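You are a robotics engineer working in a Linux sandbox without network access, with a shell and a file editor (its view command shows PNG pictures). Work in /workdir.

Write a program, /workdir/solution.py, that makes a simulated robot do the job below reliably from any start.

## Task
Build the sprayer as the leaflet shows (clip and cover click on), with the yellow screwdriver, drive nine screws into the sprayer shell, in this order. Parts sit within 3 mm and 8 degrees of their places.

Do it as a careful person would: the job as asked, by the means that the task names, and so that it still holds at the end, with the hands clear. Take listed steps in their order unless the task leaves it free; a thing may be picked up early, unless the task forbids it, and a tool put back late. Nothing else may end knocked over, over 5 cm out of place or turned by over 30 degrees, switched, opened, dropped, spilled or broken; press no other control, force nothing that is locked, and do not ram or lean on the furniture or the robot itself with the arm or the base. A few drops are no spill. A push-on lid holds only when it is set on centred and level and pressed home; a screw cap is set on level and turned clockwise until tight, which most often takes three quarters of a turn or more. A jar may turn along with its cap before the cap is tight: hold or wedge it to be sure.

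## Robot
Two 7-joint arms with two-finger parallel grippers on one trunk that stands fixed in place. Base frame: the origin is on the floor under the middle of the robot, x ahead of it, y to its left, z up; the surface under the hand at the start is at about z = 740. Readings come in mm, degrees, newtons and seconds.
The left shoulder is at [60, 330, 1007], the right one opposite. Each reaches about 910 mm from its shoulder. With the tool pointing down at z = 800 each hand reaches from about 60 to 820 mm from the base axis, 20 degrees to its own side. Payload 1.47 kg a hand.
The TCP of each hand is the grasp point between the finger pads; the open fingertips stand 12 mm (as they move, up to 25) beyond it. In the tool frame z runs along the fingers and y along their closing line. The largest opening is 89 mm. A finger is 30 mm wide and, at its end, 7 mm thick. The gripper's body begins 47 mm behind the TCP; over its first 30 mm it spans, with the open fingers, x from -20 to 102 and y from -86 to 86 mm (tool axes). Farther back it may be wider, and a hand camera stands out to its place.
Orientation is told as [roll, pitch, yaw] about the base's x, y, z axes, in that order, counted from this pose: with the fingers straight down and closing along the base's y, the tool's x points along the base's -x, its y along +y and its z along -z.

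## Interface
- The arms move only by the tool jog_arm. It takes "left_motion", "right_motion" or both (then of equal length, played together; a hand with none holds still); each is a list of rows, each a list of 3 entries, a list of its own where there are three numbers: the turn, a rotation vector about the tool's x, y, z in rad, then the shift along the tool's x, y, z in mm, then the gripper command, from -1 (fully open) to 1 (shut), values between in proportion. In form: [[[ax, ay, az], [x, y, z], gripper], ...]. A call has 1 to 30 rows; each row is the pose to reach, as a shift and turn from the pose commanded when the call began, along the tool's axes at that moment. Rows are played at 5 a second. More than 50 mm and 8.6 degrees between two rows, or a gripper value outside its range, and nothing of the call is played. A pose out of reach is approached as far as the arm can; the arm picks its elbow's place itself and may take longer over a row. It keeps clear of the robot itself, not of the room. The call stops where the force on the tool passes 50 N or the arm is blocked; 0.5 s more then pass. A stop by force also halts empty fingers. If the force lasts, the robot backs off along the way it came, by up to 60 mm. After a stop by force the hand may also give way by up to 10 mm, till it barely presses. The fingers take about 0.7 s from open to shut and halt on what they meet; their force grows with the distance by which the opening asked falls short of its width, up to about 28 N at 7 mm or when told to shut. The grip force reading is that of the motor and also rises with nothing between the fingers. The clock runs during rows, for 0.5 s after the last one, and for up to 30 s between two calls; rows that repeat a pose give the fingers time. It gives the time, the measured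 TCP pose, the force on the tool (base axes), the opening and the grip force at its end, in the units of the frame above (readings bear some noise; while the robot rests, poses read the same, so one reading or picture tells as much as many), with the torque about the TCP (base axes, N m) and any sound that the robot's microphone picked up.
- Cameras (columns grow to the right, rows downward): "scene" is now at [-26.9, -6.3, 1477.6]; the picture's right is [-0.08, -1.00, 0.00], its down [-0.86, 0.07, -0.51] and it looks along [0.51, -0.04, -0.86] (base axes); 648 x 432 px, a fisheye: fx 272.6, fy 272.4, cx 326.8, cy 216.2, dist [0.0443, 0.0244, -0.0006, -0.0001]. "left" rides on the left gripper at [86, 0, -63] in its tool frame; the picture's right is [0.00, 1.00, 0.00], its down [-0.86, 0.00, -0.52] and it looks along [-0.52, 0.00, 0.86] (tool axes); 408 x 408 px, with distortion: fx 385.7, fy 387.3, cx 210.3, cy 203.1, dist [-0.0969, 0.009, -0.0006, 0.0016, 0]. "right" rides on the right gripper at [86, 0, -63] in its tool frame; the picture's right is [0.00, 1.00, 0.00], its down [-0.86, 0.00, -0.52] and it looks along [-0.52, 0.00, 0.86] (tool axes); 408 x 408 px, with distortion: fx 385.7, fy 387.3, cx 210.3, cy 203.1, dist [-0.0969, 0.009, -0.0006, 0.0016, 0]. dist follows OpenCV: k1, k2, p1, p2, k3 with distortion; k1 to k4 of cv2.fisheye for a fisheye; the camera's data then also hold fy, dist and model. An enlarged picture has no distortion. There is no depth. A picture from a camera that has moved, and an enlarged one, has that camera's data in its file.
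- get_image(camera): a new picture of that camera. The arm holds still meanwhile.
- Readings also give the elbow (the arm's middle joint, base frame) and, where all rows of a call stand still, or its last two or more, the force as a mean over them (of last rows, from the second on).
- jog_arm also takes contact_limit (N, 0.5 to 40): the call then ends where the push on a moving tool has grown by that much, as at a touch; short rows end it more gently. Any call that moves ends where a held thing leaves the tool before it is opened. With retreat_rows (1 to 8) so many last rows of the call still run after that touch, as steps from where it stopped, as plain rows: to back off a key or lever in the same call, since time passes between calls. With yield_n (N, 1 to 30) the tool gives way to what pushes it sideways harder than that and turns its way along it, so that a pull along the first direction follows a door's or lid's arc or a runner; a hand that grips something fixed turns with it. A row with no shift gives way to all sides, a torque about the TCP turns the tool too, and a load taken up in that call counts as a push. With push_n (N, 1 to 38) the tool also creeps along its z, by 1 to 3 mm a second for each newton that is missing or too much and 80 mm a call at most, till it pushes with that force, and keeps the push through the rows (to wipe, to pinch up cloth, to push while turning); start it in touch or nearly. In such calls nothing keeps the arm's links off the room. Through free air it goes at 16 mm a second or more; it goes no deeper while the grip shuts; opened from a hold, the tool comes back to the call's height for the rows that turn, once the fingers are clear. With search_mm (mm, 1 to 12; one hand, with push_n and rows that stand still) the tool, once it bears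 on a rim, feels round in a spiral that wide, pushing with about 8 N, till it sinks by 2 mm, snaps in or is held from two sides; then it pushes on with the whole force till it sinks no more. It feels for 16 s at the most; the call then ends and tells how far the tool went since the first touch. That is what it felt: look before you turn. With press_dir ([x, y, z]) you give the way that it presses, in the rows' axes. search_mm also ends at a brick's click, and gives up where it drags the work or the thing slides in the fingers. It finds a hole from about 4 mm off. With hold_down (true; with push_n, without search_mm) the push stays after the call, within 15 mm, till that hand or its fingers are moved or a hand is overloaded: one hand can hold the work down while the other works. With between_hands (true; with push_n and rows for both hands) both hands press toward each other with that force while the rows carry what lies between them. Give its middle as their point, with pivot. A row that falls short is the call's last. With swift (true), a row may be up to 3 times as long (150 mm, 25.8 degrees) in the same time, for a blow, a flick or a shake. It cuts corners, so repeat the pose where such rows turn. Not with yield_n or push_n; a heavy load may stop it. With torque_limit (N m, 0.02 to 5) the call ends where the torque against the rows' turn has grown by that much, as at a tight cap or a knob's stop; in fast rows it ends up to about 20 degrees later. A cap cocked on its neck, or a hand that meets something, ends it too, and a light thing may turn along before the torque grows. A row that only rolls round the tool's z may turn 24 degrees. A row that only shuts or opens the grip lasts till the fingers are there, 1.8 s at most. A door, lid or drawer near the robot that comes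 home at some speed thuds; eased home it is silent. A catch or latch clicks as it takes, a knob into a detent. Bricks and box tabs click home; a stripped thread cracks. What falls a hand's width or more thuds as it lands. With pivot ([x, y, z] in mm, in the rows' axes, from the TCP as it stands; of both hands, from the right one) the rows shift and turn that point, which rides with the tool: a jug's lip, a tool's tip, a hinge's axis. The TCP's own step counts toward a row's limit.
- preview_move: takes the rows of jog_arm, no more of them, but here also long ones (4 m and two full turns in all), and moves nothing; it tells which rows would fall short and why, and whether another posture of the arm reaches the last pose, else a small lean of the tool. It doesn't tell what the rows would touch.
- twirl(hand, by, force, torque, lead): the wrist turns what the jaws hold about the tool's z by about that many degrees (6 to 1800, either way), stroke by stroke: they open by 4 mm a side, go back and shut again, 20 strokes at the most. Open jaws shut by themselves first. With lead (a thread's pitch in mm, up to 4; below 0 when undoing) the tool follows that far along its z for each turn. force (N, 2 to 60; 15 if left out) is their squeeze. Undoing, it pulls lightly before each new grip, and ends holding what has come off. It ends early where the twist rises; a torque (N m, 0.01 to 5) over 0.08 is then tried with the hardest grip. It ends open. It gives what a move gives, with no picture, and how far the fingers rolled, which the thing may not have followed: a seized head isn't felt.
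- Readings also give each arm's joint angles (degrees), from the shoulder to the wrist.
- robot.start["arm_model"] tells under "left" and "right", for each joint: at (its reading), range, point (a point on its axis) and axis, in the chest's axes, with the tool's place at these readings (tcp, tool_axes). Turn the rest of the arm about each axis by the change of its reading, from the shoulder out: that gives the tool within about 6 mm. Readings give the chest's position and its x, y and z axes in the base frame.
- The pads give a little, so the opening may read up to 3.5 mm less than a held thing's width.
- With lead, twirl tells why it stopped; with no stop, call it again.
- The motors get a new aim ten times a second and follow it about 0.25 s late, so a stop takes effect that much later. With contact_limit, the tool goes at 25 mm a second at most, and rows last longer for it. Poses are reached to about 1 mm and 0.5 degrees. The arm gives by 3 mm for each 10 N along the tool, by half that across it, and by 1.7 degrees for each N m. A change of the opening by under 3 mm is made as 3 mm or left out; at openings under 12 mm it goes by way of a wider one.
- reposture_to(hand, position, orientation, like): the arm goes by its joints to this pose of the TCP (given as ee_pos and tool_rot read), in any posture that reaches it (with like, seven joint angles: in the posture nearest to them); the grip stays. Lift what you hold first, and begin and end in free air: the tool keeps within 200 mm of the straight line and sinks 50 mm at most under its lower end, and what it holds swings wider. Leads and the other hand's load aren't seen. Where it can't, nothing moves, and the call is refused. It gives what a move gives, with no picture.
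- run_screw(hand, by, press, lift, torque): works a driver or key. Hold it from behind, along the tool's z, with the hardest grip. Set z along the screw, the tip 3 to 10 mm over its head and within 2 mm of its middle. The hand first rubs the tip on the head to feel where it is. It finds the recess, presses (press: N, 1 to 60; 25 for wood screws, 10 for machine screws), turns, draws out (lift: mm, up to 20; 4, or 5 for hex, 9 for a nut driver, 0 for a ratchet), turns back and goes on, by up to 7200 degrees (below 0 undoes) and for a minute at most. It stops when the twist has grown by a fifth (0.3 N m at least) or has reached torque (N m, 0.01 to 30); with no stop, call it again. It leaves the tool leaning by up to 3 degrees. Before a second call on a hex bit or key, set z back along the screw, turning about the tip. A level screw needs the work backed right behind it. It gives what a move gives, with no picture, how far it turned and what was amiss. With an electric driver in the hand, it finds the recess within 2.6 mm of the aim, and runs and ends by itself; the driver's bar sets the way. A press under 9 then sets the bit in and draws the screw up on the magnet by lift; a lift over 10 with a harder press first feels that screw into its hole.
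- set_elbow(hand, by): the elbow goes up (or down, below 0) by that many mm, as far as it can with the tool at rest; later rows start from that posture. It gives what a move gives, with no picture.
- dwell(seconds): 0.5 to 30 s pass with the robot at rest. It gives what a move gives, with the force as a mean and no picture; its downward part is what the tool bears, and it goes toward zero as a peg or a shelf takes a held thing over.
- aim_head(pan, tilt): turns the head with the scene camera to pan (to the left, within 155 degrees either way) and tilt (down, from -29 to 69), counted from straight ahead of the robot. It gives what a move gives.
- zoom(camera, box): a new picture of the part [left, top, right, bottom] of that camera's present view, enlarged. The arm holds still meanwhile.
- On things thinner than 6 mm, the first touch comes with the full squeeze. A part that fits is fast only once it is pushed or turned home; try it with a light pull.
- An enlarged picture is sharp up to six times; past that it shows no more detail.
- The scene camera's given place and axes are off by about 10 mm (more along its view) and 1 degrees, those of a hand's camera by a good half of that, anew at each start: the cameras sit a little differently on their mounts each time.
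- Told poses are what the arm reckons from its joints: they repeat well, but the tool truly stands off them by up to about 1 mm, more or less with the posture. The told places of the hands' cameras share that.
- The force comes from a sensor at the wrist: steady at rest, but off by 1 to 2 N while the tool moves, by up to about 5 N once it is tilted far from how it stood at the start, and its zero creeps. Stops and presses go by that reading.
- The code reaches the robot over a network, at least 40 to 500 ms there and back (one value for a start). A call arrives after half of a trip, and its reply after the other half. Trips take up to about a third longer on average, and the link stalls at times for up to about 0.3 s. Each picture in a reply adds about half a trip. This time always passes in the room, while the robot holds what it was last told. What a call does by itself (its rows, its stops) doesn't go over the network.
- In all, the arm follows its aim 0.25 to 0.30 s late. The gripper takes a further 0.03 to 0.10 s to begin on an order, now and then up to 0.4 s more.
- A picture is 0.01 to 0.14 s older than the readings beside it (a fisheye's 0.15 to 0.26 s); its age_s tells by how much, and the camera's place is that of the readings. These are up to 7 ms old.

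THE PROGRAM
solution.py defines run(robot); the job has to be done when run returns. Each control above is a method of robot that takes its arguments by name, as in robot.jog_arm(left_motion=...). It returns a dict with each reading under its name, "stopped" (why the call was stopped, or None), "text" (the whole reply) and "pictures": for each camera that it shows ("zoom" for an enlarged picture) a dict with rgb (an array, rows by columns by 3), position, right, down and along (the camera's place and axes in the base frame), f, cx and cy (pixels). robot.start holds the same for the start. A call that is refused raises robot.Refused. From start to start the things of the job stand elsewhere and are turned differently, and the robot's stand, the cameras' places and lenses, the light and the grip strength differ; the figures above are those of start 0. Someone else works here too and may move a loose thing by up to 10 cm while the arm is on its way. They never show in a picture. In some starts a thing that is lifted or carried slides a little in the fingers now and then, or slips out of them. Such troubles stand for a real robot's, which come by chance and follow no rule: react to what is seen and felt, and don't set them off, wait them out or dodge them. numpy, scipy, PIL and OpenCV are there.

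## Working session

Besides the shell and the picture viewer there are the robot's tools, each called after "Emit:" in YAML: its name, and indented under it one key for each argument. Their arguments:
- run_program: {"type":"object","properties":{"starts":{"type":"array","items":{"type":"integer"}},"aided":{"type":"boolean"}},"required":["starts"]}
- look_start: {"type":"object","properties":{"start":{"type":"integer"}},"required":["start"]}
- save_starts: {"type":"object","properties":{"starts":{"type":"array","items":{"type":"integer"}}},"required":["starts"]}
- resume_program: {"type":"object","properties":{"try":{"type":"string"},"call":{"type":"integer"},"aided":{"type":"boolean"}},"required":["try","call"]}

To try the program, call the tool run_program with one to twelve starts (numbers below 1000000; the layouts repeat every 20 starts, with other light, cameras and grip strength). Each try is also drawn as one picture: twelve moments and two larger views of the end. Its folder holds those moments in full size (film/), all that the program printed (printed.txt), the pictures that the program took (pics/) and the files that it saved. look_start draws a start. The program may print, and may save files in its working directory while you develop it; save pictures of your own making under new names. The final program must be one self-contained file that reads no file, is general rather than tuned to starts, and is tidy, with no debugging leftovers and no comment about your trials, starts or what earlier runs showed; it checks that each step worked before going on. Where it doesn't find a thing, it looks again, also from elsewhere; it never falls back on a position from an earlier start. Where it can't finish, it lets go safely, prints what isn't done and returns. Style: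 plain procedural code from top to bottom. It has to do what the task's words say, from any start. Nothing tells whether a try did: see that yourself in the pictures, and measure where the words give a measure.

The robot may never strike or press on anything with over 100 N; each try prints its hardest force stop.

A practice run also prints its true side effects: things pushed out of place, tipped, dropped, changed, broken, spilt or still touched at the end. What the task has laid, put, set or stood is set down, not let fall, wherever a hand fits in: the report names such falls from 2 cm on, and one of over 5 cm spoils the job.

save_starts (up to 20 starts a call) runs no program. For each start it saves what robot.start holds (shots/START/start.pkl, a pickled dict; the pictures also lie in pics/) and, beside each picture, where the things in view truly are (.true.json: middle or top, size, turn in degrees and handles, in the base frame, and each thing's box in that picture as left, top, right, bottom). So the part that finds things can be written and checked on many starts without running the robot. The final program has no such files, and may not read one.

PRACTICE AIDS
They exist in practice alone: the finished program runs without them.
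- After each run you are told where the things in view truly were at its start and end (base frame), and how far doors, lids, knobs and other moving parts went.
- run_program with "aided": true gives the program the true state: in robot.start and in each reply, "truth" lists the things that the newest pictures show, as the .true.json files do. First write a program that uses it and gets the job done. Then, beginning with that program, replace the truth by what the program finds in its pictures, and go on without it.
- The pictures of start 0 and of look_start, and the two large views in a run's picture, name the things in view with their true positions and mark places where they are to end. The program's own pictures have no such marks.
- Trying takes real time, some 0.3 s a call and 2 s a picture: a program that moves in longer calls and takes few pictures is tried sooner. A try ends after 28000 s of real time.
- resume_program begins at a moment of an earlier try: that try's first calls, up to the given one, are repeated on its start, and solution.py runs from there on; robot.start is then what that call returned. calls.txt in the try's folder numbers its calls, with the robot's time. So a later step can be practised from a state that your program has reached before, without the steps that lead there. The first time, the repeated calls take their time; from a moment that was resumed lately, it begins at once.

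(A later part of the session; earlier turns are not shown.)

```bash
cd /workdir; cat src/10_base.py src/12_solids.py src/15_models.py
```

```text
"""Builds the sprayer after its leaflet and drives the nine screws.

Poses are 4 x 4 matrices in the base frame, lengths are in mm and angles in degrees.
"""
import cv2
import numpy as np
from scipy.ndimage import maximum_filter1d
from scipy.optimize import least_squares
from scipy.spatial import ConvexHull, cKDTree
from scipy.spatial.transform import Rotation

HANDS = ("left", "right")
SIDE = {"left": 1, "right": -1}
X, Y, Z = np.eye(3)

state = {}


class Trouble(Exception):
    """A step did not work."""


# ---------------------------------------------------------------- poses

def shift(*xyz):
    pose = np.eye(4)
    pose[:3, 3] = np.ravel(xyz)
    return pose


def turn(axis, degrees=None):
    """A turn about an axis, or by a rotation vector in radians where no angle is given."""
    vector = np.asarray(axis, float)
    if degrees is not None:
        vector = vector / np.linalg.norm(vector) * np.radians(degrees)
    pose = np.eye(4)
    pose[:3, :3] = cv2.Rodrigues(vector)[0]
    return pose


def inverse(pose):
    out = np.eye(4)
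    out[:3, :3] = pose[:3, :3].T
    out[:3, 3] = -pose[:3, :3].T @ pose[:3, 3]
    return out


def apply(pose, points):
    return np.asarray(points, float) @ pose[:3, :3].T + pose[:3, 3]


def rotation_vector(pose):
    return Rotation.from_matrix(pose[:3, :3]).as_rotvec()


def nudge(step):
    """The pose of a small step: a rotation vector, then a shift."""
    return shift(step[3:6]) @ turn(step[:3])


def gap(a, b):
    """Distance and angle between two poses."""
    step = inverse(a) @ b
    return np.linalg.norm(step[:3, 3]), np.degrees(np.linalg.norm(rotation_vector(step)))


def blend(a, b, share):
    """The pose that lies a share of the way from a to b."""
    first = rotation_vector(a)
    return shift((1 - share) * a[:3, 3] + share * b[:3, 3]) @ turn(first) @ turn(share * rotation_vector(turn(-first) @ b))


def heading(vector):
    return np.degrees(np.arctan2(vector[1], vector[0]))


def swing(a, b):
    """The shortest turn that takes direction a to direction b."""
    axis = np.cross(a, b)
    sine = np.linalg.norm(axis)
    return turn(axis / max(sine, 1e-9) * np.arctan2(sine, np.dot(a, b)))


def raised(pose, by):
    return shift(0, 0, by) @ pose


def pointing_down(yaw, tilt=0.0):
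    """A tool orientation; a positive tilt turns the hand's camera towards the vertical."""
    return turn(Z, yaw) @ turn(Y, 180 + tilt)


# ---------------------------------------------------------------- arm kinematics

def forward(hand, joints):
    """Tool places, tool axes and Jacobians for rows of joint angles."""
    model = state["arm_model"][hand]
    axes = np.tile(np.eye(3), (len(joints), 1, 1))
    offset = np.zeros((len(joints), 3))
    lines, points = [], []
    for j in range(7):
        axis = np.array(model["axis"][j]) / np.linalg.norm(model["axis"][j])
        point = np.array(model["point"][j])
        lines.append(axes @ axis)
        points.append(axes @ point + offset)
        cross = np.cross(np.eye(3), axis)
        angle = np.radians(joints[:, j] - model["at"][j])[:, None, None]
        axes = axes @ (np.eye(3) + np.sin(angle) * cross + (1 - np.cos(angle)) * (cross @ cross))
        offset = points[-1] - axes @ point
    tcp = axes @ np.array(model["tcp"]) + offset
    lines, points = np.stack(lines, 2), np.stack(points, 2)
    jacobian = np.concatenate([np.cross(lines, tcp[:, :, None] - points, axis=1), 200 * lines], 1)
    return tcp + state["chest"], axes @ np.array(model["tool_axes"]).T, jacobian


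def converge(hand, poses, joints, rounds):
    """Moves rows of joint angles towards the poses. The last joint is left to turn without end."""
    low, high = np.array(state["arm_model"][hand]["range"]).T + [[6], [-6]]
    low[3], low[6], high[6] = 38, -np.inf, np.inf
    for _ in range(rounds):
        tcp, axes, jacobian = forward(hand, joints)
        twist = Rotation.from_matrix(poses[:, :3, :3] @ axes.transpose(0, 2, 1)).as_rotvec()
        error = np.hstack([poses[:, :3, 3] - tcp, 200 * twist])
        damped = jacobian @ jacobian.transpose(0, 2, 1) + 50 * np.eye(6)
        step = np.degrees(jacobian.transpose(0, 2, 1) @ np.linalg.solve(damped, error[:, :, None]))[:, :, 0]
        step /= np.maximum(1, np.abs(step).max(1, keepdims=True) / 25)
        joints = np.clip(joints + step, low, high)
    return joints, np.linalg.norm(error, axis=1)


def postures(hand, poses):
    """Elbow-up joint angles for each pose, and how easy it is (below 0: out of reach)."""
    poses = np.array(poses).reshape(-1, 4, 4)
    wrist = poses[:, :3, 3] - 250 * poses[:, :3, 2] - state["arm_model"][hand]["point"][0]
    joints = np.tile([0.0, 25, 0, 95, 0, 60, 0], (len(poses), 1))
    joints[:, 0] = state["arm_model"][hand]["axis"][0][2] * heading(wrist.T)
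    _, axes, jacobian = forward(hand, joints)
    across = np.cross(axes[:, :, 1], poses[:, :3, 1])
    joints[:, 6] = np.degrees(np.arctan2((across * jacobian[:, 3:, 6]).sum(1) / 200,
                                         (axes[:, :, 1] * poses[:, :3, 1]).sum(1)))
    joints, error = converge(hand, poses, joints, 14)
    joints[:, 6] = (joints[:, 6] + 180) % 360 - 180
    ease = np.min([(joints[:, 3] - 40) / 25, (165 - joints[:, 3]) / 20, (168 - np.abs(joints[:, 6])) / 20,
                   (joints[:, 5] - 15) / 20, (165 - joints[:, 5]) / 20, (110 - np.abs(joints[:, 4])) / 40,
                   np.ones(len(poses))], axis=0)
    return joints, np.where(error < 1, ease, -9)


# ---------------------------------------------------------------- moving the hands

def call(control, **arguments):
    reply = getattr(state["robot"], control)(**arguments)
    COUNT[0] += 1
    if "t" in reply:
        state["reply"] = reply
        state["heard"] += str(reply.get("heard", ""))
        if reply["stopped"] and "as much as was asked" not in reply["stopped"] or "heard" in reply: say("      >", str(reply["stopped"])[:150], "HEARD", reply.get("heard"))
        extra = {k for k in reply if not k.startswith("stopped") and "mean force" not in k and "joints allow" not in k and k != "heard"} - KEYS
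        if extra and KEYS: say("   NEW KEYS", [(k, reply[k]) for k in extra])
        KEYS.update(extra)
    return reply


def reading(hand, name):
    return np.array(state["reply"][f"{hand}_{name}"], float)


def tool(hand):
    """The measured pose of a hand."""
    roll, pitch, yaw = reading(hand, "tool_rot")
    return shift(reading(hand, "ee_pos") + state[hand]["offset"]) @ turn(Z, yaw) @ turn(Y, pitch) @ turn(X, roll) @ turn(Y, 180)


def rows_of(hand, poses):
    steps = [inverse(state[hand]["aim"]) @ pose for pose in poses]
    return {f"{hand}_motion": [[rotation_vector(step).tolist(), step[:3, 3].tolist(), state[hand]["grip"]] for step in steps]}


def play(hand, poses, **options):
    """Plays the poses as rows and keeps track of the commanded pose. Returns why it stopped, or None."""
    arm = state[hand]
    for first in range(0, len(poses), 20):
        way = [arm["aim"], *poses[first:first + 20]]
        stop = call("jog_arm", **rows_of(hand, way[1:]), **options)["stopped"]
        distance, angle = gap(way[-1], tool(hand))
        if "push_n" in options:
            arm["aim"] = tool(hand)
        elif stop:
            arm["aim"] = blend(nearest_on_way(way, tool(hand)), tool(hand), 0)
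        elif options or max(gap(way[0], way[-1])) < 0.01:
            arm["aim"] = blend(way[-1], tool(hand), 0)
        elif distance > 6 or angle > 3:
            say("short", distance, angle, first, len(poses))
            arm["aim"], stop = tool(hand), "fell short"
        else:
            arm["aim"] = blend(way[-1], tool(hand), np.interp(distance, [1, 2.5], [0.25, 0.9]))
        if stop:
            return stop
    return None


def nearest_on_way(way, pose):
    fine = [p for a, b in zip(way, way[1:]) for p in between(a, b, 0.25, 0.25)]
    return min(fine, key=lambda p: np.linalg.norm(p[:3, 3] - pose[:3, 3]) + np.abs(p - pose)[:3, :3].sum() * 20)


def between(a, b, step=45.0, angle=8.0, extra_twist=0.0):
    """Poses on the straight way from a to b, ending with b."""
    lean = swing(a[:3, 2], b[:3, 2])
    twist = heading((inverse(lean @ a) @ b)[:3, 0]) + extra_twist
    lean, way = rotation_vector(lean), b[:3, 3] - a[:3, 3]
    degrees = np.hypot(np.degrees(np.linalg.norm(lean)), twist)
    count = int(np.ceil(max(np.linalg.norm(way) / step, degrees / angle, 1)))
    poses = []
    for part in np.arange(1, count + 1) / count:
        pose = turn(lean * part) @ a @ turn(Z, twist * part)
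        pose[:3, 3] = a[:3, 3] + way * part
        poses.append(pose)
    return poses


def through(poses, step=45.0):
    return [pose for a, b in zip(poses, poses[1:]) for pose in between(a, b, step)]


def move(hand, goal, step=45.0, **options):
    return play(hand, between(state[hand]["aim"], goal, step), **options)


def home_in(hand, goal):
    """A short move that is repeated while the arm stands well off its goal."""
    for _ in range(3):
        if move(hand, goal):
            raise Trouble(f"the {hand} hand was stopped on its way")
        say("    home", goal[:3, 3] - tool(hand)[:3, 3], gap(goal, tool(hand))[1])
        if gap(goal, tool(hand))[0] < 1.3:
            return


def set_opening(hand, width):
    """Opens or shuts the fingers and returns the opening that they reach."""
    grip = float(np.clip(1 - width / 44.4, -1, 1))
    if grip != state[hand]["grip"]:
        state[hand]["grip"] = grip
        play(hand, [state[hand]["aim"]])
    return float(reading(hand, "gripper_width"))


def follow(hand, poses):
    """The joint angles that the arm would end with after the poses, or None where it would get stuck."""
    joints = reading(hand, "joint angles")[None]
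    for pose in poses:
        joints, error = converge(hand, pose[None], joints, 3)
        if error[0] > 8 or abs(joints[0, 6]) > 178:
            return None
    return joints[0]


def way_to(hand, goal):
    """Rows that take the hand to the goal, no higher than what stands between requires; None where the arm could not follow."""
    start, wanted = state[hand]["aim"], postures(hand, goal)[0][0]
    for extra in (0, 360, -360):
        line = [start] + between(start, goal, 8 if state[hand]["load"] else 11, 1.95, extra)
        lifts = maximum_filter1d(np.maximum(0, 10 - room_for(hand, line)), 15)
        knots = [raised(line[k], lifts[k]) for k in [*range(0, len(line) - 1, 4), -1]]
        way = through([start] * int(lifts[0] > 0) + knots + [goal] * int(lifts[-1] > 0))
        end = follow(hand, way)
        if end is not None and abs(end[6] - wanted[6]) < 120:
            return way
    return None


def clear_way_to(hand, goal):
    """Such rows, if the robot's own preview finds that they keep clear of the other arm too."""
    way = way_to(hand, goal)
    if way is not None and "fall short" not in call("preview_move", **rows_of(hand, way[::-(len(way) // 30 + 1)][::-1]))["text"]:
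        return way
    return None


def reposture(hand, pose):
    """Takes the arm by its joints to a pose in free air, with the elbow up. Returns whether it went."""
    say("reposture", hand, reading(hand, "joint angles"), postures(hand, pose)[0][0], pose[:3, 3])
    angles = Rotation.from_matrix((pose @ turn(Y, 180))[:3, :3]).as_euler("xyz", degrees=True)
    try:
        call("reposture_to", hand=hand, position=(pose[:3, 3] - state[hand]["offset"]).tolist(), orientation=angles.tolist(),
             like=postures(hand, pose)[0][0].tolist())
    except state["robot"].Refused:
        say("  refused")
        return False
    say("   ->", reading(hand, "joint angles"), gap(pose, tool(hand)))
    state[hand]["aim"] = pose if max(gap(pose, tool(hand))) < 3 else tool(hand)
    return True


def rise(hand, room):
    """Goes straight up until the hand has so much room below it."""
    for by in range(0, 200, 20):
        if room_for(hand, [raised(state[hand]["aim"], by)])[0] > room:
            break
    if by:
        move(hand, raised(state[hand]["aim"], by))


def travel(hand, goal):
    """Takes the hand to the goal, directly or else by way of a fresh posture."""
    if max(gap(state[hand]["aim"], goal)) < 1.5:
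        return
    twisted = int(abs(reading(hand, "joint angles")[2]) > 45 and not state[hand]["load"])
    for detour in ("none", "on the spot", (450, 260, 940), (500, 330, 960), (330, 380, 1020))[twisted:]:
        if detour == "on the spot":
            rise(hand, 70)
            reposture(hand, state[hand]["aim"])
        elif detour != "none":
            say("via", detour, bool(state[hand]["load"]))
            back, turned = (shift(np.multiply(detour, [1, SIDE[hand], 1]) - pose[:3, 3]) @ pose for pose in (state[hand]["aim"], goal))
            rise(hand, 70)
            move(hand, back)
            reposture(hand, turned)
        way = way_to(hand, goal)
        stop = "fell short" if way is None else play(hand, way)
        if stop is None:
            return
        if stop != "fell short":
            raise Trouble(f"the {hand} hand was stopped on its way: {stop}")
    raise Trouble(f"the {hand} arm cannot get there")


def parking(hand):
    return shift(300, 500 * SIDE[hand], 1050) @ pointing_down(90 * SIDE[hand])


def park(hand):
    travel(hand, parking(hand))


def other(hand):
    return HANDS[hand == "left"]


# ---------------------------------------------------------------- cameras

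def told_pose(picture):
    left, _, right = np.linalg.svd(np.array([picture["right"], picture["down"], picture["along"]]).T)
    pose = shift(picture["position"])
    pose[:3, :3] = left @ right
    return pose


def camera_pose(camera):
    if camera == "scene":
        return state["scene"]["told"] @ state["scene"]["error"]
    return tool(camera) @ state[camera]["mount"] @ state[camera]["error"]


def pixel_in_frame(camera, point):
    """Where a point lies in a camera's plain picture, and the pixels per mm there."""
    lens = state[camera]["lens"]
    local = apply(inverse(camera_pose(camera)), point)
    radius = np.hypot(*local[:2]) / max(local[2], 1e-6)
    if lens["model"] == "fisheye":
        angle = np.arctan(radius)
        bent = angle * (1 + lens["dist"][0] * angle ** 2 + lens["dist"][1] * angle ** 4)
    else:
        bent = radius * (1 + lens["dist"][0] * min(radius, 1) ** 2)
    pixel = [lens["cx"], lens["cy"]] + lens["f"] * bent * local[:2] / max(np.hypot(*local[:2]), 1e-6)
    return pixel, lens["f"] / np.linalg.norm(local)


def look(camera, point, field):
    """An enlarged picture about a point, some field mm wide."""
    pixel, scale = pixel_in_frame(camera, point)
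    size = np.array(state[camera]["lens"]["rgb"].shape[1::-1])
    half = min(scale * field, size[1]) / 2
    middle = np.clip(pixel, half, size - half)
    picture = call("zoom", camera=camera, box=[*(middle - half).tolist(), *(middle + half).tolist()])["pictures"]["zoom"]
    told = shift(state[camera]["offset"]) @ told_pose(picture)
    rgb = np.clip(np.asarray(picture["rgb"]) * state[camera]["gains"], 0, 255).astype(np.uint8)
< truncated lines 379-380 >
...rray([picture["cx"], picture["cy"]]),
            "hands": {h: (tool(h), float(reading(h, "gripper_width"))) for h in HANDS}}


def project(view, points):
    local = apply(inverse(view["pose"]), points)
    return view["middle"] + view["f"] * local[..., :2] / local[..., 2:]


def in_sight(view, points):
    pixels = project(view, points)
    return (apply(inverse(view["pose"]), points)[..., 2] > 50) & ((pixels > 0) & (pixels < view["rgb"].shape[1::-1])).all(-1)


def on_level(view, pixels, height):
    """The points at a given height that are seen at the pixels."""
    flat = (np.asarray(pixels, float) - view["middle"]) / view["f"]
    rays = np.concatenate([flat, np.ones_like(flat[..., :1])], -1) @ view["pose"][:3, :3].T
    eye = view["pose"][:3, 3]
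    return eye + rays * (height - eye[2]) / rays[..., 2:]


def scale_at(view, point):
    return view["f"] / apply(inverse(view["pose"]), point)[2]


def viewpoint(hand, point, distance, yaw, tilt):
    """The tool pose that puts the point in the middle of the hand's picture."""
    return shift(point) @ pointing_down(yaw, tilt) @ shift(
        -apply(state[hand]["mount"], [0, 0, distance]))


def begin(robot):
    start = robot.start
    state.clear()
    state.update(robot=robot, reply=start, arm_model=start["arm_model"], chest=np.array(start["chest position"]),
                 things={}, done=[], grasps={}, lost={}, heard="", cradled=set(CRADLES),
                 tall=np.full((450, 800), TABLE, np.float32))
    for camera in ("scene",) + HANDS:
        state[camera] = {"lens": start["pictures"][camera], "error": np.eye(4), "offset": np.zeros(3), "gains": np.ones(3)}
    for hand in HANDS:
        state[hand].update(mount=inverse(tool(hand)) @ told_pose(start["pictures"][hand]), aim=tool(hand), grip=-1.0, load=None)
        park(hand)
    call("aim_head", pan=0, tilt=55)
    state["scene"]["told"] = told_pose(call("get_image", camera="scene")["pictures"]["scene"])


# ---------------------------------------------------------------- convex solids

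def solid(colour, corners):
    """A convex piece: its corners, its planes, and points along its edges with the two faces that meet there."""
    corners = np.array(corners, float)
    hull = ConvexHull(corners)
    rim = []
    for face, (ends, neighbours) in enumerate(zip(hull.simplices, hull.neighbors)):
        for k, neighbour in enumerate(neighbours):
            first, second = hull.equations[[face, neighbour], :3]
            if face < neighbour and first @ second < 0.9999:
                a, b = corners[np.delete(ends, k)]
                length = np.linalg.norm(b - a)
                count = int(round(length / 1.5))
                rim += [[a + (b - a) * (j + 0.5) / count, (b - a) / length, first, second] for j in range(count)]
    return {"colour": colour, "corners": corners[hull.vertices], "rim": np.array(rim).reshape(-1, 4, 3),
            "planes": np.unique(hull.equations.round(4), axis=0)}


def block(colour, xs, ys, zs, bevel=0.0):
    signs = np.array([[a, b, c] for a in (-1, 1) for b in (-1, 1) for c in (-1, 1)])
    low, high = np.sort([xs, ys, zs]).T
    return solid(colour, np.vstack([(low + high) / 2 + signs * ((high - low) / 2 - bevel * (1 - axis)) for axis in np.eye(3)]))


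def lathe(colour, profile, pose=np.eye(4)):
    """A round piece about the x axis, from pairs of place and radius."""
    angles = np.linspace(0, 2 * np.pi, 32 if max(r for _, r in profile) > 5 else 12, endpoint=False)
    return solid(colour, apply(pose, [[x, r * np.cos(a), r * np.sin(a)] for x, r in profile for a in angles]))


def arch(colour, xs, middle, half_width, floor, height):
    """A vault along x with full shoulders."""
    angles = np.linspace(0.01, np.pi - 0.01, 21)
    across, up = np.sign(np.cos(angles)) * np.abs(np.cos(angles)) ** 0.6, np.sin(angles) ** 0.6
    return solid(colour, [[x, middle + half_width * a, floor + height * b] for x in xs for a, b in [(1, 0), (-1, 0), *zip(across, up)]])


def ribs(rows, pose, floor, colour="light"):
    """Blocks on a floor, from rows of x from, x to, y from, y to, top."""
    return [solid(colour, apply(pose, [[x, y, z] for x in row[:2] for y in row[2:4] for z in (floor, row[4])])) for row in rows]


def posts(x, inner, outer, top):
    """Rows for the four posts of a cradle."""
    return [(a * x - 1.5, a * x + 1.5, b * inner, b * outer, top) for a in (-1, 1) for b in (-1, 1)]


def corners_of(pieces):
    return np.vstack([piece["corners"] for piece in pieces])


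def cast(bodies, eye, rays):
    """Where rays from the eye first meet one of the (pieces, pose) bodies: multiple of the ray, colour, normal.

    Only the first body keeps its colours.
    """
    depth, colour, normal = np.full(len(rays), np.inf), np.full(len(rays), "", "U8"), np.zeros((len(rays), 3))
    for index, (pieces, pose) in enumerate(bodies):
        origin, local = apply(inverse(pose), eye), rays @ pose[:3, :3]
        for piece in pieces:
            planes = piece["planes"]
            facing = local @ planes[:, :3].T + 1e-12
            reach = -(planes[:, :3] @ origin + planes[:, 3]) / facing
            entry = np.where(facing < 0, reach, -np.inf)
            near = entry.max(1)
            hit = (near < np.where(facing > 0, reach, np.inf).min(1)) & (near < depth) & (near > 0)
            depth[hit], colour[hit] = near[hit], "other" if index else piece["colour"]
            normal[hit] = planes[entry[hit].argmax(1), :3] @ pose[:3, :3].T
    return depth, colour, normal


# ---------------------------------------------------------------- the sprayer
# Each part's axes are those of the shell once it is in: x towards the tip, y away from the grip, z up.

TABLE = 740.0
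SHELL_MIDDLE = 31.65
NOSE = 91.0
BOSSES = np.array([[-100, 81.5, 17.4], [-100, 38.5, 17.4], [-12, 79.5, 20.4], [98, 80.5, 17.6], [98, 39.5, 17.6],
                   [-83, 20, 16.2], [-9, 20, 16.2], [-83, -81, 16.2], [-13, -81, 16.2]])
BOSS_GROUPS = [[0, 1, 5], [2, 6], [3, 4], [7, 8]]

ACROSS = turn(Z, 90)
SHAPES = {
    "motor": [lathe("black", [(-15.5, 11.4), (-14.9, 12), (-8.9, 12)]), lathe("light", [(-8.9, 12), (14.1, 12), (15, 11.1)]),
              lathe("brass", [(16, 2.8), (17, 2.8)]), lathe("brass", [(17, 1), (20.2, 1)])],
    "head": [block("black", (-14, 7), (-13, 13), (-13, 13), 1.5), block("light", (7, 14), (-13, 13), (-13, 13), 1.4),
             solid("light", [[x, y, z] for x, y in ((-3.4, 6.4), (-3.4, -6.4), (4, 0)) for z in (12, 13.1)]),
             block("light", (-10.2, -3.4), (-2.2, 2.2), (12, 13.1))],
    "clip": [block("orange", (-6, 6), (-16, 16), (6, 8.5), 0.6)]
            + [solid("orange", [[x, side * y, z] for x in (-6, 6) for y, z in ((12.6, 6), (15.8, 6), (15.8, -8.4), (13.6, -8.4), (12.6, -7))])
               for side in (-1, 1)],
    "filter": [lathe("yellow", [(-15, 9.3), (-14.3, 9.9), (14.3, 9.9), (15, 9.3)]), lathe("light", [(-18, 2), (18, 2)])],
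    "green": [block("green", (-17, 17), (-0.8, 0.8), (-15, 15)), block("light", (4, 10), (-5, -0.8), (-11, -4), 0.3),
              block("black", (-8, 2), (-2.5, -0.8), (-9, -1))]
             + [block("brass", (x - 1.5, x + 1.5), (-0.9, -0.7), (8, 13)) for x in np.linspace(-12.5, 12.5, 6)],
    "jet": [lathe("brass", [(-11, 6.2), (-10.2, 7), (10.2, 7), (11, 6.2)]), lathe("brass", [(11, 3.1), (30.3, 3.1), (33, 1.8)])],
    "lamp": [block("blue", (-0.8, 0.8), (-16, 16), (1.5, 13))]
            + [block("blue", (-0.8, 0.8), (4.4 * side, 16 * side), (-13, 1.5)) for side in (-1, 1)]
            + [block("light", (0.8, 1.8), (y * side - 2, y * side + 2), (z - 2, z + 2))
               for y, z in ((4, 8), (9.5, 2), (8.5, -6)) for side in (-1, 1)],
    "black": [block("black", (-8, 8), (-2.25, 2.25), (-14, 13.7), 0.6), block("light", (-2.8, 2.8), (-2.5, 2.5), (-2.2, 14))],
    "red": [block("red", (-8, 8), (-2.25, 2.25), (-14, 13.7), 0.6), block("light", (-2.8, 2.8), (-2.5, 2.5), (-2.2, 14))],
    "cell": [lathe("purple", [(-32.3, 8), (-31.3, 9), (22.7, 9)], ACROSS), lathe("light", [(22.7, 9), (31.3, 9), (32.3, 8)], ACROSS)],
    "switch": [block("teal", (-10, 10), (-3.2, 3.2), (-10.5, 8.8), 0.4), block("light", (-3, 3), (-1.6, 1.6), (8.8, 10.6), 0.3)],
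    "driver": [lathe("yellow", [(-91, 14), (-88, 17), (-77, 17)]), lathe("black", [(-77, 17), (-9, 17)]),
               lathe("yellow", [(-9, 17), (41, 17), (55, 8)]), lathe("light", [(55, 5.5), (60, 4.5), (65, 2)]),
               lathe("light", [(65, 1.9), (91, 1.9)])],
    "holder": [lathe("black", [(-35, 34), (-29, 34)], turn(Y, -90)), lathe("black", [(-29, 22), (35, 22)], turn(Y, -90))],
    "cover": [arch("light", (-111, -94), 60, 30, -13.5, 24), arch("light", (-94, 2), 60, 32.5, -13.5, 27),
              arch("light", (2, 111), 60, 30, -13.5, 24), block("light", (-92, -56), (-80, 32), (-13.5, 6.5)),
              block("light", (-17, -2), (-80, 32), (-13.5, 6.5)), block("light", (-56, -17), (12, 32), (-13.5, 6.5)),
              solid("light", [[-47 + side * x, y, z] for side in (-1, 1) for z in (-13.5, 6.5)
                              for x, y in ((45, -72), (45, -80), (43.5, -86), (39, -90.5), (33, -92))])],
}
WELLS = np.column_stack([BOSSES[:, :2], [7.5, 7.5, 10.5, 7.5, 7.5, 6.5, 6.5, 6.5, 6.5]])

# The cover has next to no play towards the shell's nose piece, so it is set on a little to the rear.
COVER_LEAD_IN = (-0.6, 0, 0)
WELL_DEPTH = 8.0
WELL_ORDER = [6, 8, 7, 5, 1, 0, 2, 3, 4]
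PRESS_POINTS = {"clip": [(0, 0, 8.5)] * 3, "cover": [(-20, 60, 13.5), (-40, 24, 6.5), (20, 60, 10.5)]}

# Where each part sits in the shell, in the order of the leaflet, and where it waits on the parts board.
SEATS = {"motor": (-76.5, 60, 7), "head": (-41.1, 60, 7), "clip": (-76.5, 60, 12.5), "filter": (38.9, 60, 7),
         "green": (-2.2, 60, 5.7), "jet": (72.9, 60, 7), "lamp": (90.4, 60, 9.5), "black": (-75.2, -65.8, 5.4),
         "red": (-75.2, 5.9, 5.4), "cell": (-75.2, -30, 8.8), "switch": (-37.2, 21.4, 8.8), "cover": (0, 0, 19.5)}
CRADLES = {"motor": (-68, 78, 14), "filter": (-68, 11, 12), "green": (68, 78, 17), "jet": (-8, 11, 9), "lamp": (72, 11, 15),
           "red": (-22, -37, 16), "black": (-22, -87, 16), "cell": (-78, -63.5, 11)}

SHAPES["board"] = [block("light", (-110, 110), (-112.5, 112.5), (-6, 0))] + [
    piece for pose, rows in (
        (shift(-68, 78, 0), posts(12.8, 12.2, 14.5, 12)), (shift(0, 78, 0), posts(11.2, 13.2, 15.6, 11)),
        (shift(68, 78, 0), posts(14.2, 1, 3, 11)), (shift(-68, 11, 0), posts(12.3, 10.2, 12.7, 11)),
        (shift(-8, 11, 0), posts(8.3, 7.2, 9.7, 8.5)), (shift(72, 11, 0) @ ACROSS, posts(13.3, 1, 3, 11)),
        (shift(-22, -37, 0), posts(5, 2.6, 4.5, 11)), (shift(-22, -87, 0), posts(5, 2.6, 4.5, 11)),
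        (shift(-78, -63.5, 0) @ ACROSS, posts(29.8, 9.2, 11.8, 10.5)), (shift(28, -60, 0), posts(7, 3.3, 5.3, 11)))
    for piece in ribs(rows, pose, 0)]
SHAPES["shell"] = ribs([
    (-111, 111, 34, 86, -4), (-111, 111, 84, 92.5, 6), (-111, 111, 27, 36, 6), (-111, -106, 29, 91, 6), (106, 111, 29, 91, 6),
    (111, 118, 36, 84, 16), (45, 75, 17, 34, 20), (-93, -2, -91, 30, -4), (-93, -89.5, -91, 30, 6), (-5.5, -2, -91, 30, 6),
    (-93, -2, -91, -87.5, 6), (-60.5, -56.5, -72, 14, 6), (-18, -14, -72, 14, 6), (-58, -16, 12, 16.5, 6), (-58, -16, -74, -70, 6),
    (-43.5, -37, 84, 87, 11), (46.5, 53, 84, 87, 11), (21.5, 28, 33, 36, 11), (-90, -87, -76.5, -70, 11),
    (-49, -42, -88, -85, 11), (-8.5, -5, -32, -25, 11),
    (-94.3, -92, 54, 66, 4), (-61, -55, 54, 66, 4), (-27, -15, 54, 66, 5), (10.5, 24, 54, 66, 5), (54, 62, 54, 66, 4),
    (84, 86.2, 54, 66, 3), (-85, -68, 73, 77, 5), (-85, -68, 43, 47, 5), (87.5, 93.4, 71.9, 78.2, 9), (87.5, 93.4, 41.8, 48.1, 9),
    (-85.5, -65, 1.5, 10.2, 5), (-85.5, -65, -70.2, -61.5, 5), (-49.5, -25, 16, 27, 6)], np.eye(4), -20) + [
    piece for pose, rows in (
        (shift(-76.5, 60, 0), posts(12.8, 12.2, 14.8, 6) + posts(7, 12.9, 17, 9)), (shift(-41.1, 60, 0), posts(11.2, 13.2, 15.8, 3)),
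        (shift(38.9, 60, 0), posts(12.3, 10.2, 12.8, 6)), (shift(72.9, 60, 0), posts(8.3, 7.2, 9.8, 7)),
        (shift(-75.2, -30, 0) @ ACROSS, posts(29.8, 9.2, 12, 9)))
    for piece in ribs(rows, pose, -20)] + [
    lathe("light", [(-20, 2.7), (z + 0.5, 2.7)], shift(x, y, 0) @ turn(Y, -90)) for x, y, z in BOSSES]
STOPS = ribs([(*row, 5.2) for row in (
    (-121, -111.3, 45.2, 74.8), (113.2, 122.8, 45.5, 75), (-69.7, -40.2, 93.1, 102.9), (60.4, 90.1, 92.3, 101.9),
    (82.4, 105, 18.6, 28.9), (-103, -93.5, -64.7, -40.2), (-1.6, 8.5, -64.7, -40.2), (-59.5, -30.1, -102, -92.3))], np.eye(4), -25.5, "black")
SHAPES["nest"] = ribs([(-127.4, 127.8, -107.4, 110, -25.5)], np.eye(4), -SHELL_MIDDLE) + STOPS + ribs(
    [(-84.7, -75.2, 48.3, 71.7, -20.2), (85.3, 94.8, 48.4, 71.9, -20.2), (-84.6, -9.8, -87.7, -76.2, -14.5)], np.eye(4), -25.5, "black")
# The two halves of the housing are recognised by their screw holes.
MARKS = {"shell": BOSSES, "cover": WELLS}

# Along which of its axes the fingers may close on a thing, and how wide it is there.
GRIPS = {"motor": [(X, 30.5), (Y, 24)], "head": [(Y, 26), (X, 28), (Z, 26)], "clip": [(X, 12), (Y, 31.6)],
         "filter": [(X, 30), (Y, 19.8)], "green": [(Y, 1.6), (X, 34), (Z, 30)], "jet": [(Y, 14)],
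         "lamp": [(X, 1.6), (Y, 32), (Z, 26)], "black": [(Y, 4.5), (X, 16), (Z, 28)], "red": [(Y, 4.5), (X, 16), (Z, 28)],
         "cell": [(X, 18)], "switch": [(Y, 6.4), (X, 20)], "driver": [(Y, 34)], "cover": [(X, 15)], "shell": [(X, 15)]}
# A circuit board that has fallen flat is pinched by its edges, with the fingertips on the bench; there it counts as this thick.
SLABS = {"green": [block("green", (-17, 17), (-3, 3), (-15, 15))], "lamp": [block("blue", (-3, 3), (-16, 16), (-13, 13))]}
# The big things are taken by a piece near their centre of weight: the grip's front bar, and the driver's waist.
HANDLES = {"cover": ([block("light", (-7.5, 7.5), (-16, 16), (-10, 10))], (-9.5, -20, -3.5)),
           "shell": ([block("light", (-7.5, 7.5), (-16, 16), (-9, 10))], (-9.5, -20, -4)), "driver": ([], (-20, 0, 0))}
FIXTURES = ("shell", "nest", "holder", "driver", "cover")
ROLL_AXES = {"motor": X, "filter": X, "jet": X, "cell": Y, "driver": X}
REVERSIBLE = ("clip", "switch", "filter", "black", "red")

# The ways in which a thing can lie: as in the shell, on an end, on a side, or upside down.
UPRIGHT, OVER = np.eye(4), turn(X, 180)
ON_REAR, ON_FRONT, ON_LEFT, ON_RIGHT = turn(Y, -90), turn(Y, 90), turn(X, -90), turn(X, 90)
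LIES = {
    "motor": [UPRIGHT, ON_REAR, ON_FRONT], "filter": [UPRIGHT, ON_REAR], "jet": [UPRIGHT, ON_REAR], "cell": [UPRIGHT],
    "head": [UPRIGHT, ON_LEFT, ON_RIGHT, OVER, ON_REAR, ON_FRONT], "clip": [UPRIGHT, ON_REAR, OVER, ON_LEFT],
    "green": [UPRIGHT, ON_LEFT, turn(X, 102), turn(Y, -10) @ ON_RIGHT], "lamp": [UPRIGHT, ON_REAR, ON_FRONT],
    "black": [UPRIGHT, ON_LEFT, ON_REAR, OVER], "red": [UPRIGHT, ON_LEFT, ON_REAR, OVER],
    "switch": [UPRIGHT, ON_LEFT, ON_REAR], "driver": [UPRIGHT], "cover": [UPRIGHT], "shell": [], "holder": [UPRIGHT],
}
```

```bash
cd /workdir; cat src/70_steps.py | head -290
```

```text
# ---------------------------------------------------------------- looking closely

def close_views(hand, name, pose):
    """Enlarged pictures of a thing by a hand's camera from where that is."""
    if name in MARKS:
        return [keep(view, name) for view in look_at_bosses(hand, pose)]
    return [keep(look(hand, pose[:3, 3], span(name) * 1.25 + 36), name)]


def viewpoints(hand, point, distance, tilts):
    """Tool poses from which the hand's camera looks at a point, the camera's poses, and their costs."""
    poses = np.array([viewpoint(hand, point, distance + extra, yaw, tilt)
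                      for extra in (0, 90) for tilt in tilts for yaw in range(0, 360, 20)])
    ease = postures(hand, poses)[1]
    room = headroom(poses, np.vstack([body_points(89), finger_points(20, 89)[::9] + [0, 0, 25]]))
    sights = poses @ state[hand]["mount"]
    far = np.linalg.norm(sights[:, :3, 3] - point, axis=1) / distance
    return poses, sights, np.where((ease > 0.05) & (room > 10), 3 * (far - 1) + (1 - ease) ** 2, np.inf)


def best_pair(hand, poses, sights, costs):
    """Two of the viewpoints with a good angle between them and little turning of the wrist: their cost and their indices."""
    apart = np.degrees(np.arccos(np.clip(sights[:, :3, 2] @ sights[:, :3, 2].T, -1, 1)))
    roll = postures(hand, poses)[0][:, 6]
    pairs = (costs + np.abs(roll - reading(hand, "joint angles")[6]) / 500)[:, None] + costs + np.abs(roll[:, None] - roll) / 500
    pairs += 5 * ramp(apart, 55, 0)
    return pairs.min(), list(np.unravel_index(pairs.argmin(), pairs.shape))


def visit(point, distance, hand=None):
    """Takes a camera to two sides of a point in turn and yields its hand: the given one if it gets there well."""
    options = {}
    for each in HANDS:
        poses, sights, costs = viewpoints(each, point, distance, (31, 15, 0, -12, -24))
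        cost, pair = best_pair(each, poses, sights, costs + ramp(sights[:, 2, 2], -0.7, -0.5))
        options[each] = cost, poses[pair]
    hand = min(HANDS, key=lambda each: options[each][0] - 2 * (each == hand))
    if not np.isfinite(options[hand][0]):
        raise Trouble("no camera can get near the place")
    park(other(hand))
    for place in options[hand][1]:
        travel(hand, place)
        yield hand


def views_of(name, pose, hand=None):
    return [view for each in visit(pose[:3, 3], max(200, 1.35 * span(name)), hand) for view in close_views(each, name, pose)]


def look_down(point, distance, field):
    """A picture of a point from straight above, or from as near to that as a hand gets."""
    options = []
    for hand in HANDS:
        poses, sights, costs = viewpoints(hand, point, distance, (31, 15, 0))
        costs += np.abs(postures(hand, poses)[0][:, 6] - reading(hand, "joint angles")[6]) / 200 + 20 * np.hypot(*sights[:, :2, 2].T)
        options.append((costs.min() + gap(tool(hand), shift(point))[0] / 300, hand, poses[costs.argmin()]))
    cost, hand, pose = min(options, key=lambda option: option[0])
    if not np.isfinite(cost):
        raise Trouble("no camera can get above the place")
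    park(other(hand))
    set_opening(hand, 89)
    travel(hand, pose)
    return keep(look(hand, point, field), "down")


def settle(name, pose, views, freedom=(4, 4, 8, 4, 4, 2)):
    """Fits a thing that is near the given pose. Returns the merit, 2 at the very best, and the pose."""
    if name in MARKS:
        return fit_marks(name, pose, views, np.array(freedom, float))
    return merit_of(name, pose, views, freedom, WIDE[1:])


def grounded(name, pose):
    """The pose with the thing set exactly on the bench or in its cradle, where it is within the error of the pictures from there."""
    for lie in LIES[name]:
        flat = shift(pose[:3, 3]) @ swing(pose[:3, :3] @ lie[2, :3], Z) @ shift(-pose[:3, 3]) @ pose
        flat = resting(name, flat, pose[:3, 3], support_level(pose[:3, 3]) + 2 * (name in state["cradled"]))
        if gap(flat, pose)[0] < 1.1 and gap(flat, pose)[1] < 2.5:
            return flat
    return pose


def fit_near(name, believed, views):
    """The merit and the pose of a thing that lies about where it is believed to, but perhaps quite differently."""
    point, reach = believed[:3, 3], max(15, 0.25 * span(name))
    fits = [settle(name, believed, views)]
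    if name in MARKS:
        fits += [settle(name, raised(believed, up), views, (15, 15, 8, 15, 15, 15)) for up in (0, -12, 25, 50) if fits[0][0] < 2]
        return ranked(fits)[0]
    fits.append(settle(name, search(name, views[0], point, 10, [believed], neighbours(name, believed))[0][1], views))
    if name not in state["cradled"] and (name != "driver" or ranked(fits)[0][0] < 1.4):
        fits.append(best_fit(name, views, point, reach, LIES[name]))
    if ranked(fits)[0][0] < (1.3 if name in state["cradled"] else 1.65):
        merit, pose = tumbled_fit(name, views, point, reach + 5)
        say("   tumbled", merit, "against", ranked(fits)[0][0])
        fits.append((merit - 0.05, pose))
    return ranked(fits)[0]


def inspect(name):
    """Finds out exactly how a thing lies, where it is believed to be or close by. Returns whether it is there."""
    for _ in range(2):
        believed = state["things"][name]
        views = views_of(name, believed)
        merit, pose = fit_near(name, believed, views)
        say("inspect", name, views[0]["camera"], merit, pose[:3, 3], ypr_(pose), "moved", np.array(gap(believed, pose)), "ground", np.array(gap(pose, grounded(name, pose))), truth_of(name))
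        views[0]["fit"], views[0]["believed"], views[0]["things"], views[0]["truth"] = pose, believed, dict(state["things"]), TRUTH.get(NAMES.get(name))
        if merit > 0.9:
            state["things"][name] = grounded(name, pose)
        if merit < 0.9 or gap(believed, pose)[0] < 10:
            break
    return merit > 1.1


def places_about(name, near):
    """Rough poses of a thing that was lost at a point, from a look straight down."""
    view, chart = look_down(near * [1, 1, 0] + [0, 0, TABLE], 380, 400), widened(heights(near, 260, 2), 4)
    if name in MARKS:
        return places_by_marks(name, [view], 9)
    points = [point for point, _ in colour_spots(name, [view]) if height_at(chart, point) < TABLE + 75][:6]
    points = [on_level(view, project(view, point), min(height_at(chart, point), TABLE + 40) + 5) for point in points]
    say("  spots", name, np.array(points), "near", near)
    return [shift(point) for point in sorted(points, key=lambda point: np.linalg.norm((point - near)[:2]) > 50 + span(name))]


def guesses(name, near):
    """Yields poses at which to look for a thing: about where it last was, then all over the bench."""
    for place in (near, state["things"]["nest"][:3, 3], near):
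        if place is not None:
            yield from places_about(name, place)
        yield from places_of(name, survey(), near)


def locate(name):
    """Makes sure how a thing lies, wherever it has got to."""
    things = state["things"]
    if name in things and inspect(name):
        return
    if name in state["cradled"]:
        before = things.get(name)
        take_stock()
        if name in things and (before is None or gap(before, things[name])[0] > 5) and inspect(name):
            return
        state["cradled"].discard(name)
    if name in things:
        state["lost"][name] = things.pop(name)[:3, 3]
    for pose in guesses(name, state["lost"].get(name)):
        things[name] = pose
        if inspect(name):
            return
        del things[name]
    raise Trouble(f"the {name} was not found")


def refit_shell():
    """The shell has some play in its nest: finds out again just where it is."""
    pose = state["things"]["shell"]
    merit, fitted = settle("shell", pose, views_of("shell", pose), (0.01, 0.01, 1, 3, 3, 0.01))
    if merit > 1.1:
        state["things"]["shell"] = fitted
    say(" refit shell", merit, fitted[:3, 3] - pose[:3, 3], gap(pose, fitted)[1], fitted[:3, 3])


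def refit_nest():
    """Finds out exactly where the empty nest is."""
    for _ in range(3):
        pose = state["things"]["nest"]
        fitted, share = refine(STOPS, pose, views_of("shell", pose), np.array([0.01, 0.01, 3, 9, 9, 0.01]),
                               neighbours("nest", pose), (9, 6, *WIDE))
        say(" refit nest", share, fitted[:3, 3], heading(fitted[:3, 0]), np.array(gap(pose, fitted)))
        state["things"]["nest"] = levelled(fitted)
        if share > 0.5 and gap(pose, fitted)[0] < 2:
            return
    raise Trouble("the nest was not made out")


# ---------------------------------------------------------------- the load between the fingers

def load_pose(hand):
    return tool(hand) @ inverse(state[hand]["load"]["hold"])


def holds_on(hand):
    width = state[hand]["load"]["width"]
    return reading(hand, "gripper_width") > width - min(4, 0.6 * width)


def check_grip(hand):
    if not holds_on(hand):
        raise Trouble(f"the {state[hand]['load']['name']} has slipped out of the fingers")


def held_as(hand, name, pose):
    """The hold on a thing that lay at the pose, once the pads have centred it and laid themselves flat on it."""
    hold = inverse(pose) @ tool(hand)
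    axis = max((axis for axis, _ in GRIPS[name]), key=lambda axis: abs(axis @ hold[:3, 1]))
    middle = np.array(HANDLES[name][1]) if name in HANDLES else np.zeros(3)
    tips = apply(hold, [0, 0, 20])
    hold = shift(tips) @ swing(hold[:3, 1], axis * np.sign(axis @ hold[:3, 1])) @ shift(-tips) @ hold
    return shift(axis * (axis @ (middle - tips))) @ hold


def glance(hand):
    """Fits the load in the hand's own camera. Returns by how many mm it has moved there since the last glance."""
    load = state[hand]["load"]
    shape, before = SHAPES[load["name"]], load.get("seen", inverse(load["hold"]))
    view, = close_views(hand, load["name"], tool(hand) @ before)
    fitted, share = refine(shape, tool(hand) @ before, [view], np.array([1, 5, 1, 2, 0.5, 2]), axes=tool(hand))
    pixels = [project(view, apply(pose, corners_of(shape))) for pose in (tool(hand) @ before, fitted)]
    moved = np.linalg.norm(pixels[1] - pixels[0], axis=1).max() / scale_at(view, fitted[:3, 3])
    say("   glance", load["name"], "moved", moved, "share", share, load.get("share"), (inverse(tool(hand)) @ fitted)[:3, 3] - before[:3, 3], "w", reading(hand, "gripper_width"))
    view["fit"], view["hold"] = fitted, load["hold"]
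    lost_sight = share < load.get("share", 0.85) - 0.25
    load.update(seen=inverse(tool(hand)) @ fitted, share=share)
    return np.inf if lost_sight else moved


def arm_balls(pose, elbow):
    """Balls about a gripper, its camera and its forearm, as rows of middle and radius."""
    middles = np.vstack([apply(pose, [[0, 0, 0], [0, 0, -60], [90, 0, -80], [0, 0, -130], [0, 0, -210]]),
                         np.linspace(apply(pose, [0, 0, -290]), elbow, 5)])
    return np.column_stack([middles, [50, 75, 35, 65, 60] + [65] * 5])


def watch_views(hand, points, field):
    """Pictures of points of a hand's load from two sides, by the other hand; none where that can't get near."""
    watcher, name, pose = other(hand), state[hand]["load"]["name"], load_pose(hand)
    poses, sights, costs = viewpoints(watcher, points.mean(0), max(230, 1.2 * field), (0, -12, -24, -36))
    corners = apply(pose, corners_of(SHAPES[name]))
    busy = np.vstack([arm_balls(tool(hand), reading(hand, "elbow")), np.column_stack([corners, np.full(len(corners), 15)])])
    hiders = gripper_at(tool(hand), reading(hand, "gripper_width")) + [(SHAPES[name], pose)] * (name == "driver")
    elbow = np.array(state["arm_model"][watcher]["point"][0]) + state["chest"] + [60, 0, 280]
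    for k in np.nonzero(np.isfinite(costs))[0]:
        balls = np.vstack([arm_balls(blend(poses[k], parking(watcher), share), elbow) for share in (0, 0.15, 0.3, 0.5)])
        apart = (np.linalg.norm(balls[:, None, :3] - busy[:, :3], axis=2) - balls[:, 3:] - busy[:, 3]).min()
        hidden = np.mean(cast(hiders, sights[k, :3, 3], points - sights[k, :3, 3])[0] < 0.985)
        costs[k] += np.inf if apart < 20 or hidden > 0.8 else ramp(apart, 70, 20) + 4 * hidden
    set_opening(watcher, 89)
    views = {}
    for _ in range(12):
        cost, pair = best_pair(watcher, poses, sights, costs)
        waiting = [k for k in pair if k not in views]
        if not np.isfinite(cost) or not waiting:
            break
        way = clear_way_to(watcher, poses[waiting[0]])
        if way is None or play(watcher, way):
            say("   watcher blocked", way is None)
            costs[waiting[0]] = np.inf
        else:
            views[waiting[0]] = close_views(watcher, name, pose) if name in MARKS else [keep(look(watcher, points.mean(0), field), "watch " + name)]
        park(watcher)
    say("   watch cost", cost, len(views))
    return sum(views.values(), [])


def measure_hold(hand):
    """Lets the other hand's camera measure how the load is held, and corrects the hold where it has slid."""
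    load = state[hand]["load"]
    name, pose = load["name"], load_pose(hand)
    shape = SHAPES[name]
    points = np.outer([NOSE, 80, 70, 60], X) if name == "driver" else MARKS.get(name, corners_of(shape))
    views = watch_views(hand, apply(pose, points), 120 if name == "driver" else span(name) * 1.25 + 30)
    check_grip(hand)
    if not views:
        return
    starts = [tool(hand) @ shift(x, 0, 15 + z) @ turn(Y, angle) @ shift(0, 0, -15) @ inverse(load["hold"]) for x, z, angle in (
        (0, 0, 0), (0, 4, 0), (4, 0, 0), (-4, 0, 0), *((0, 0, side * angle * 30 / span(name)) for angle in (12, 24) for side in (-1, 1)))]
    if name in MARKS:
        fits = [(fitted, 0.6 * merit) for merit, fitted in (settle(name, start, views, (4, 2, 0.05, 0.05, 4, 4)) for start in starts)]
    else:
        fits = [refine(shape, start, views, np.array([2, 12, 2, 5, 1.5, 5]), axes=tool(hand)) for start in starts]
    fitted, share = max(fits, key=lambda pair: pair[1] - 0.005 * sum(gap(pair[0], pose)))
    slid = np.linalg.norm(apply(fitted, points) - apply(pose, points), axis=1).mean()
    say("   watch", name, share, "slid", slid, (apply(fitted, points[0] * (name == "driver")) - apply(pose, points[0] * (name == "driver"))) @ tool(hand)[:3, :3], np.degrees(rotation_vector(inverse(tool(hand)) @ fitted @ load["hold"])), np.array([s for _, s in fits]), truth_of(name), pose[:3, 3], fitted[:3, 3])
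    if share > 0.6:
        load["hold"] = inverse(blend(pose, fitted, np.interp(slid, [0.8, 2], [0.3, 1]))) @ tool(hand)


# ---------------------------------------------------------------- picking and placing

def lower(hand, goal, limit, step=5):
    """Lets the hand down towards a goal until something pushes back. Returns how far above the goal it stays."""
    stop = move(hand, goal, step=step, contact_limit=limit)
    say("   lower", limit, bool(stop), "off", tool(hand)[:3, 3] - goal[:3, 3], "F", reading(hand, "wrist_force"))
    return tool(hand)[2, 3] - goal[2, 3]


def lift(hand, by):
```

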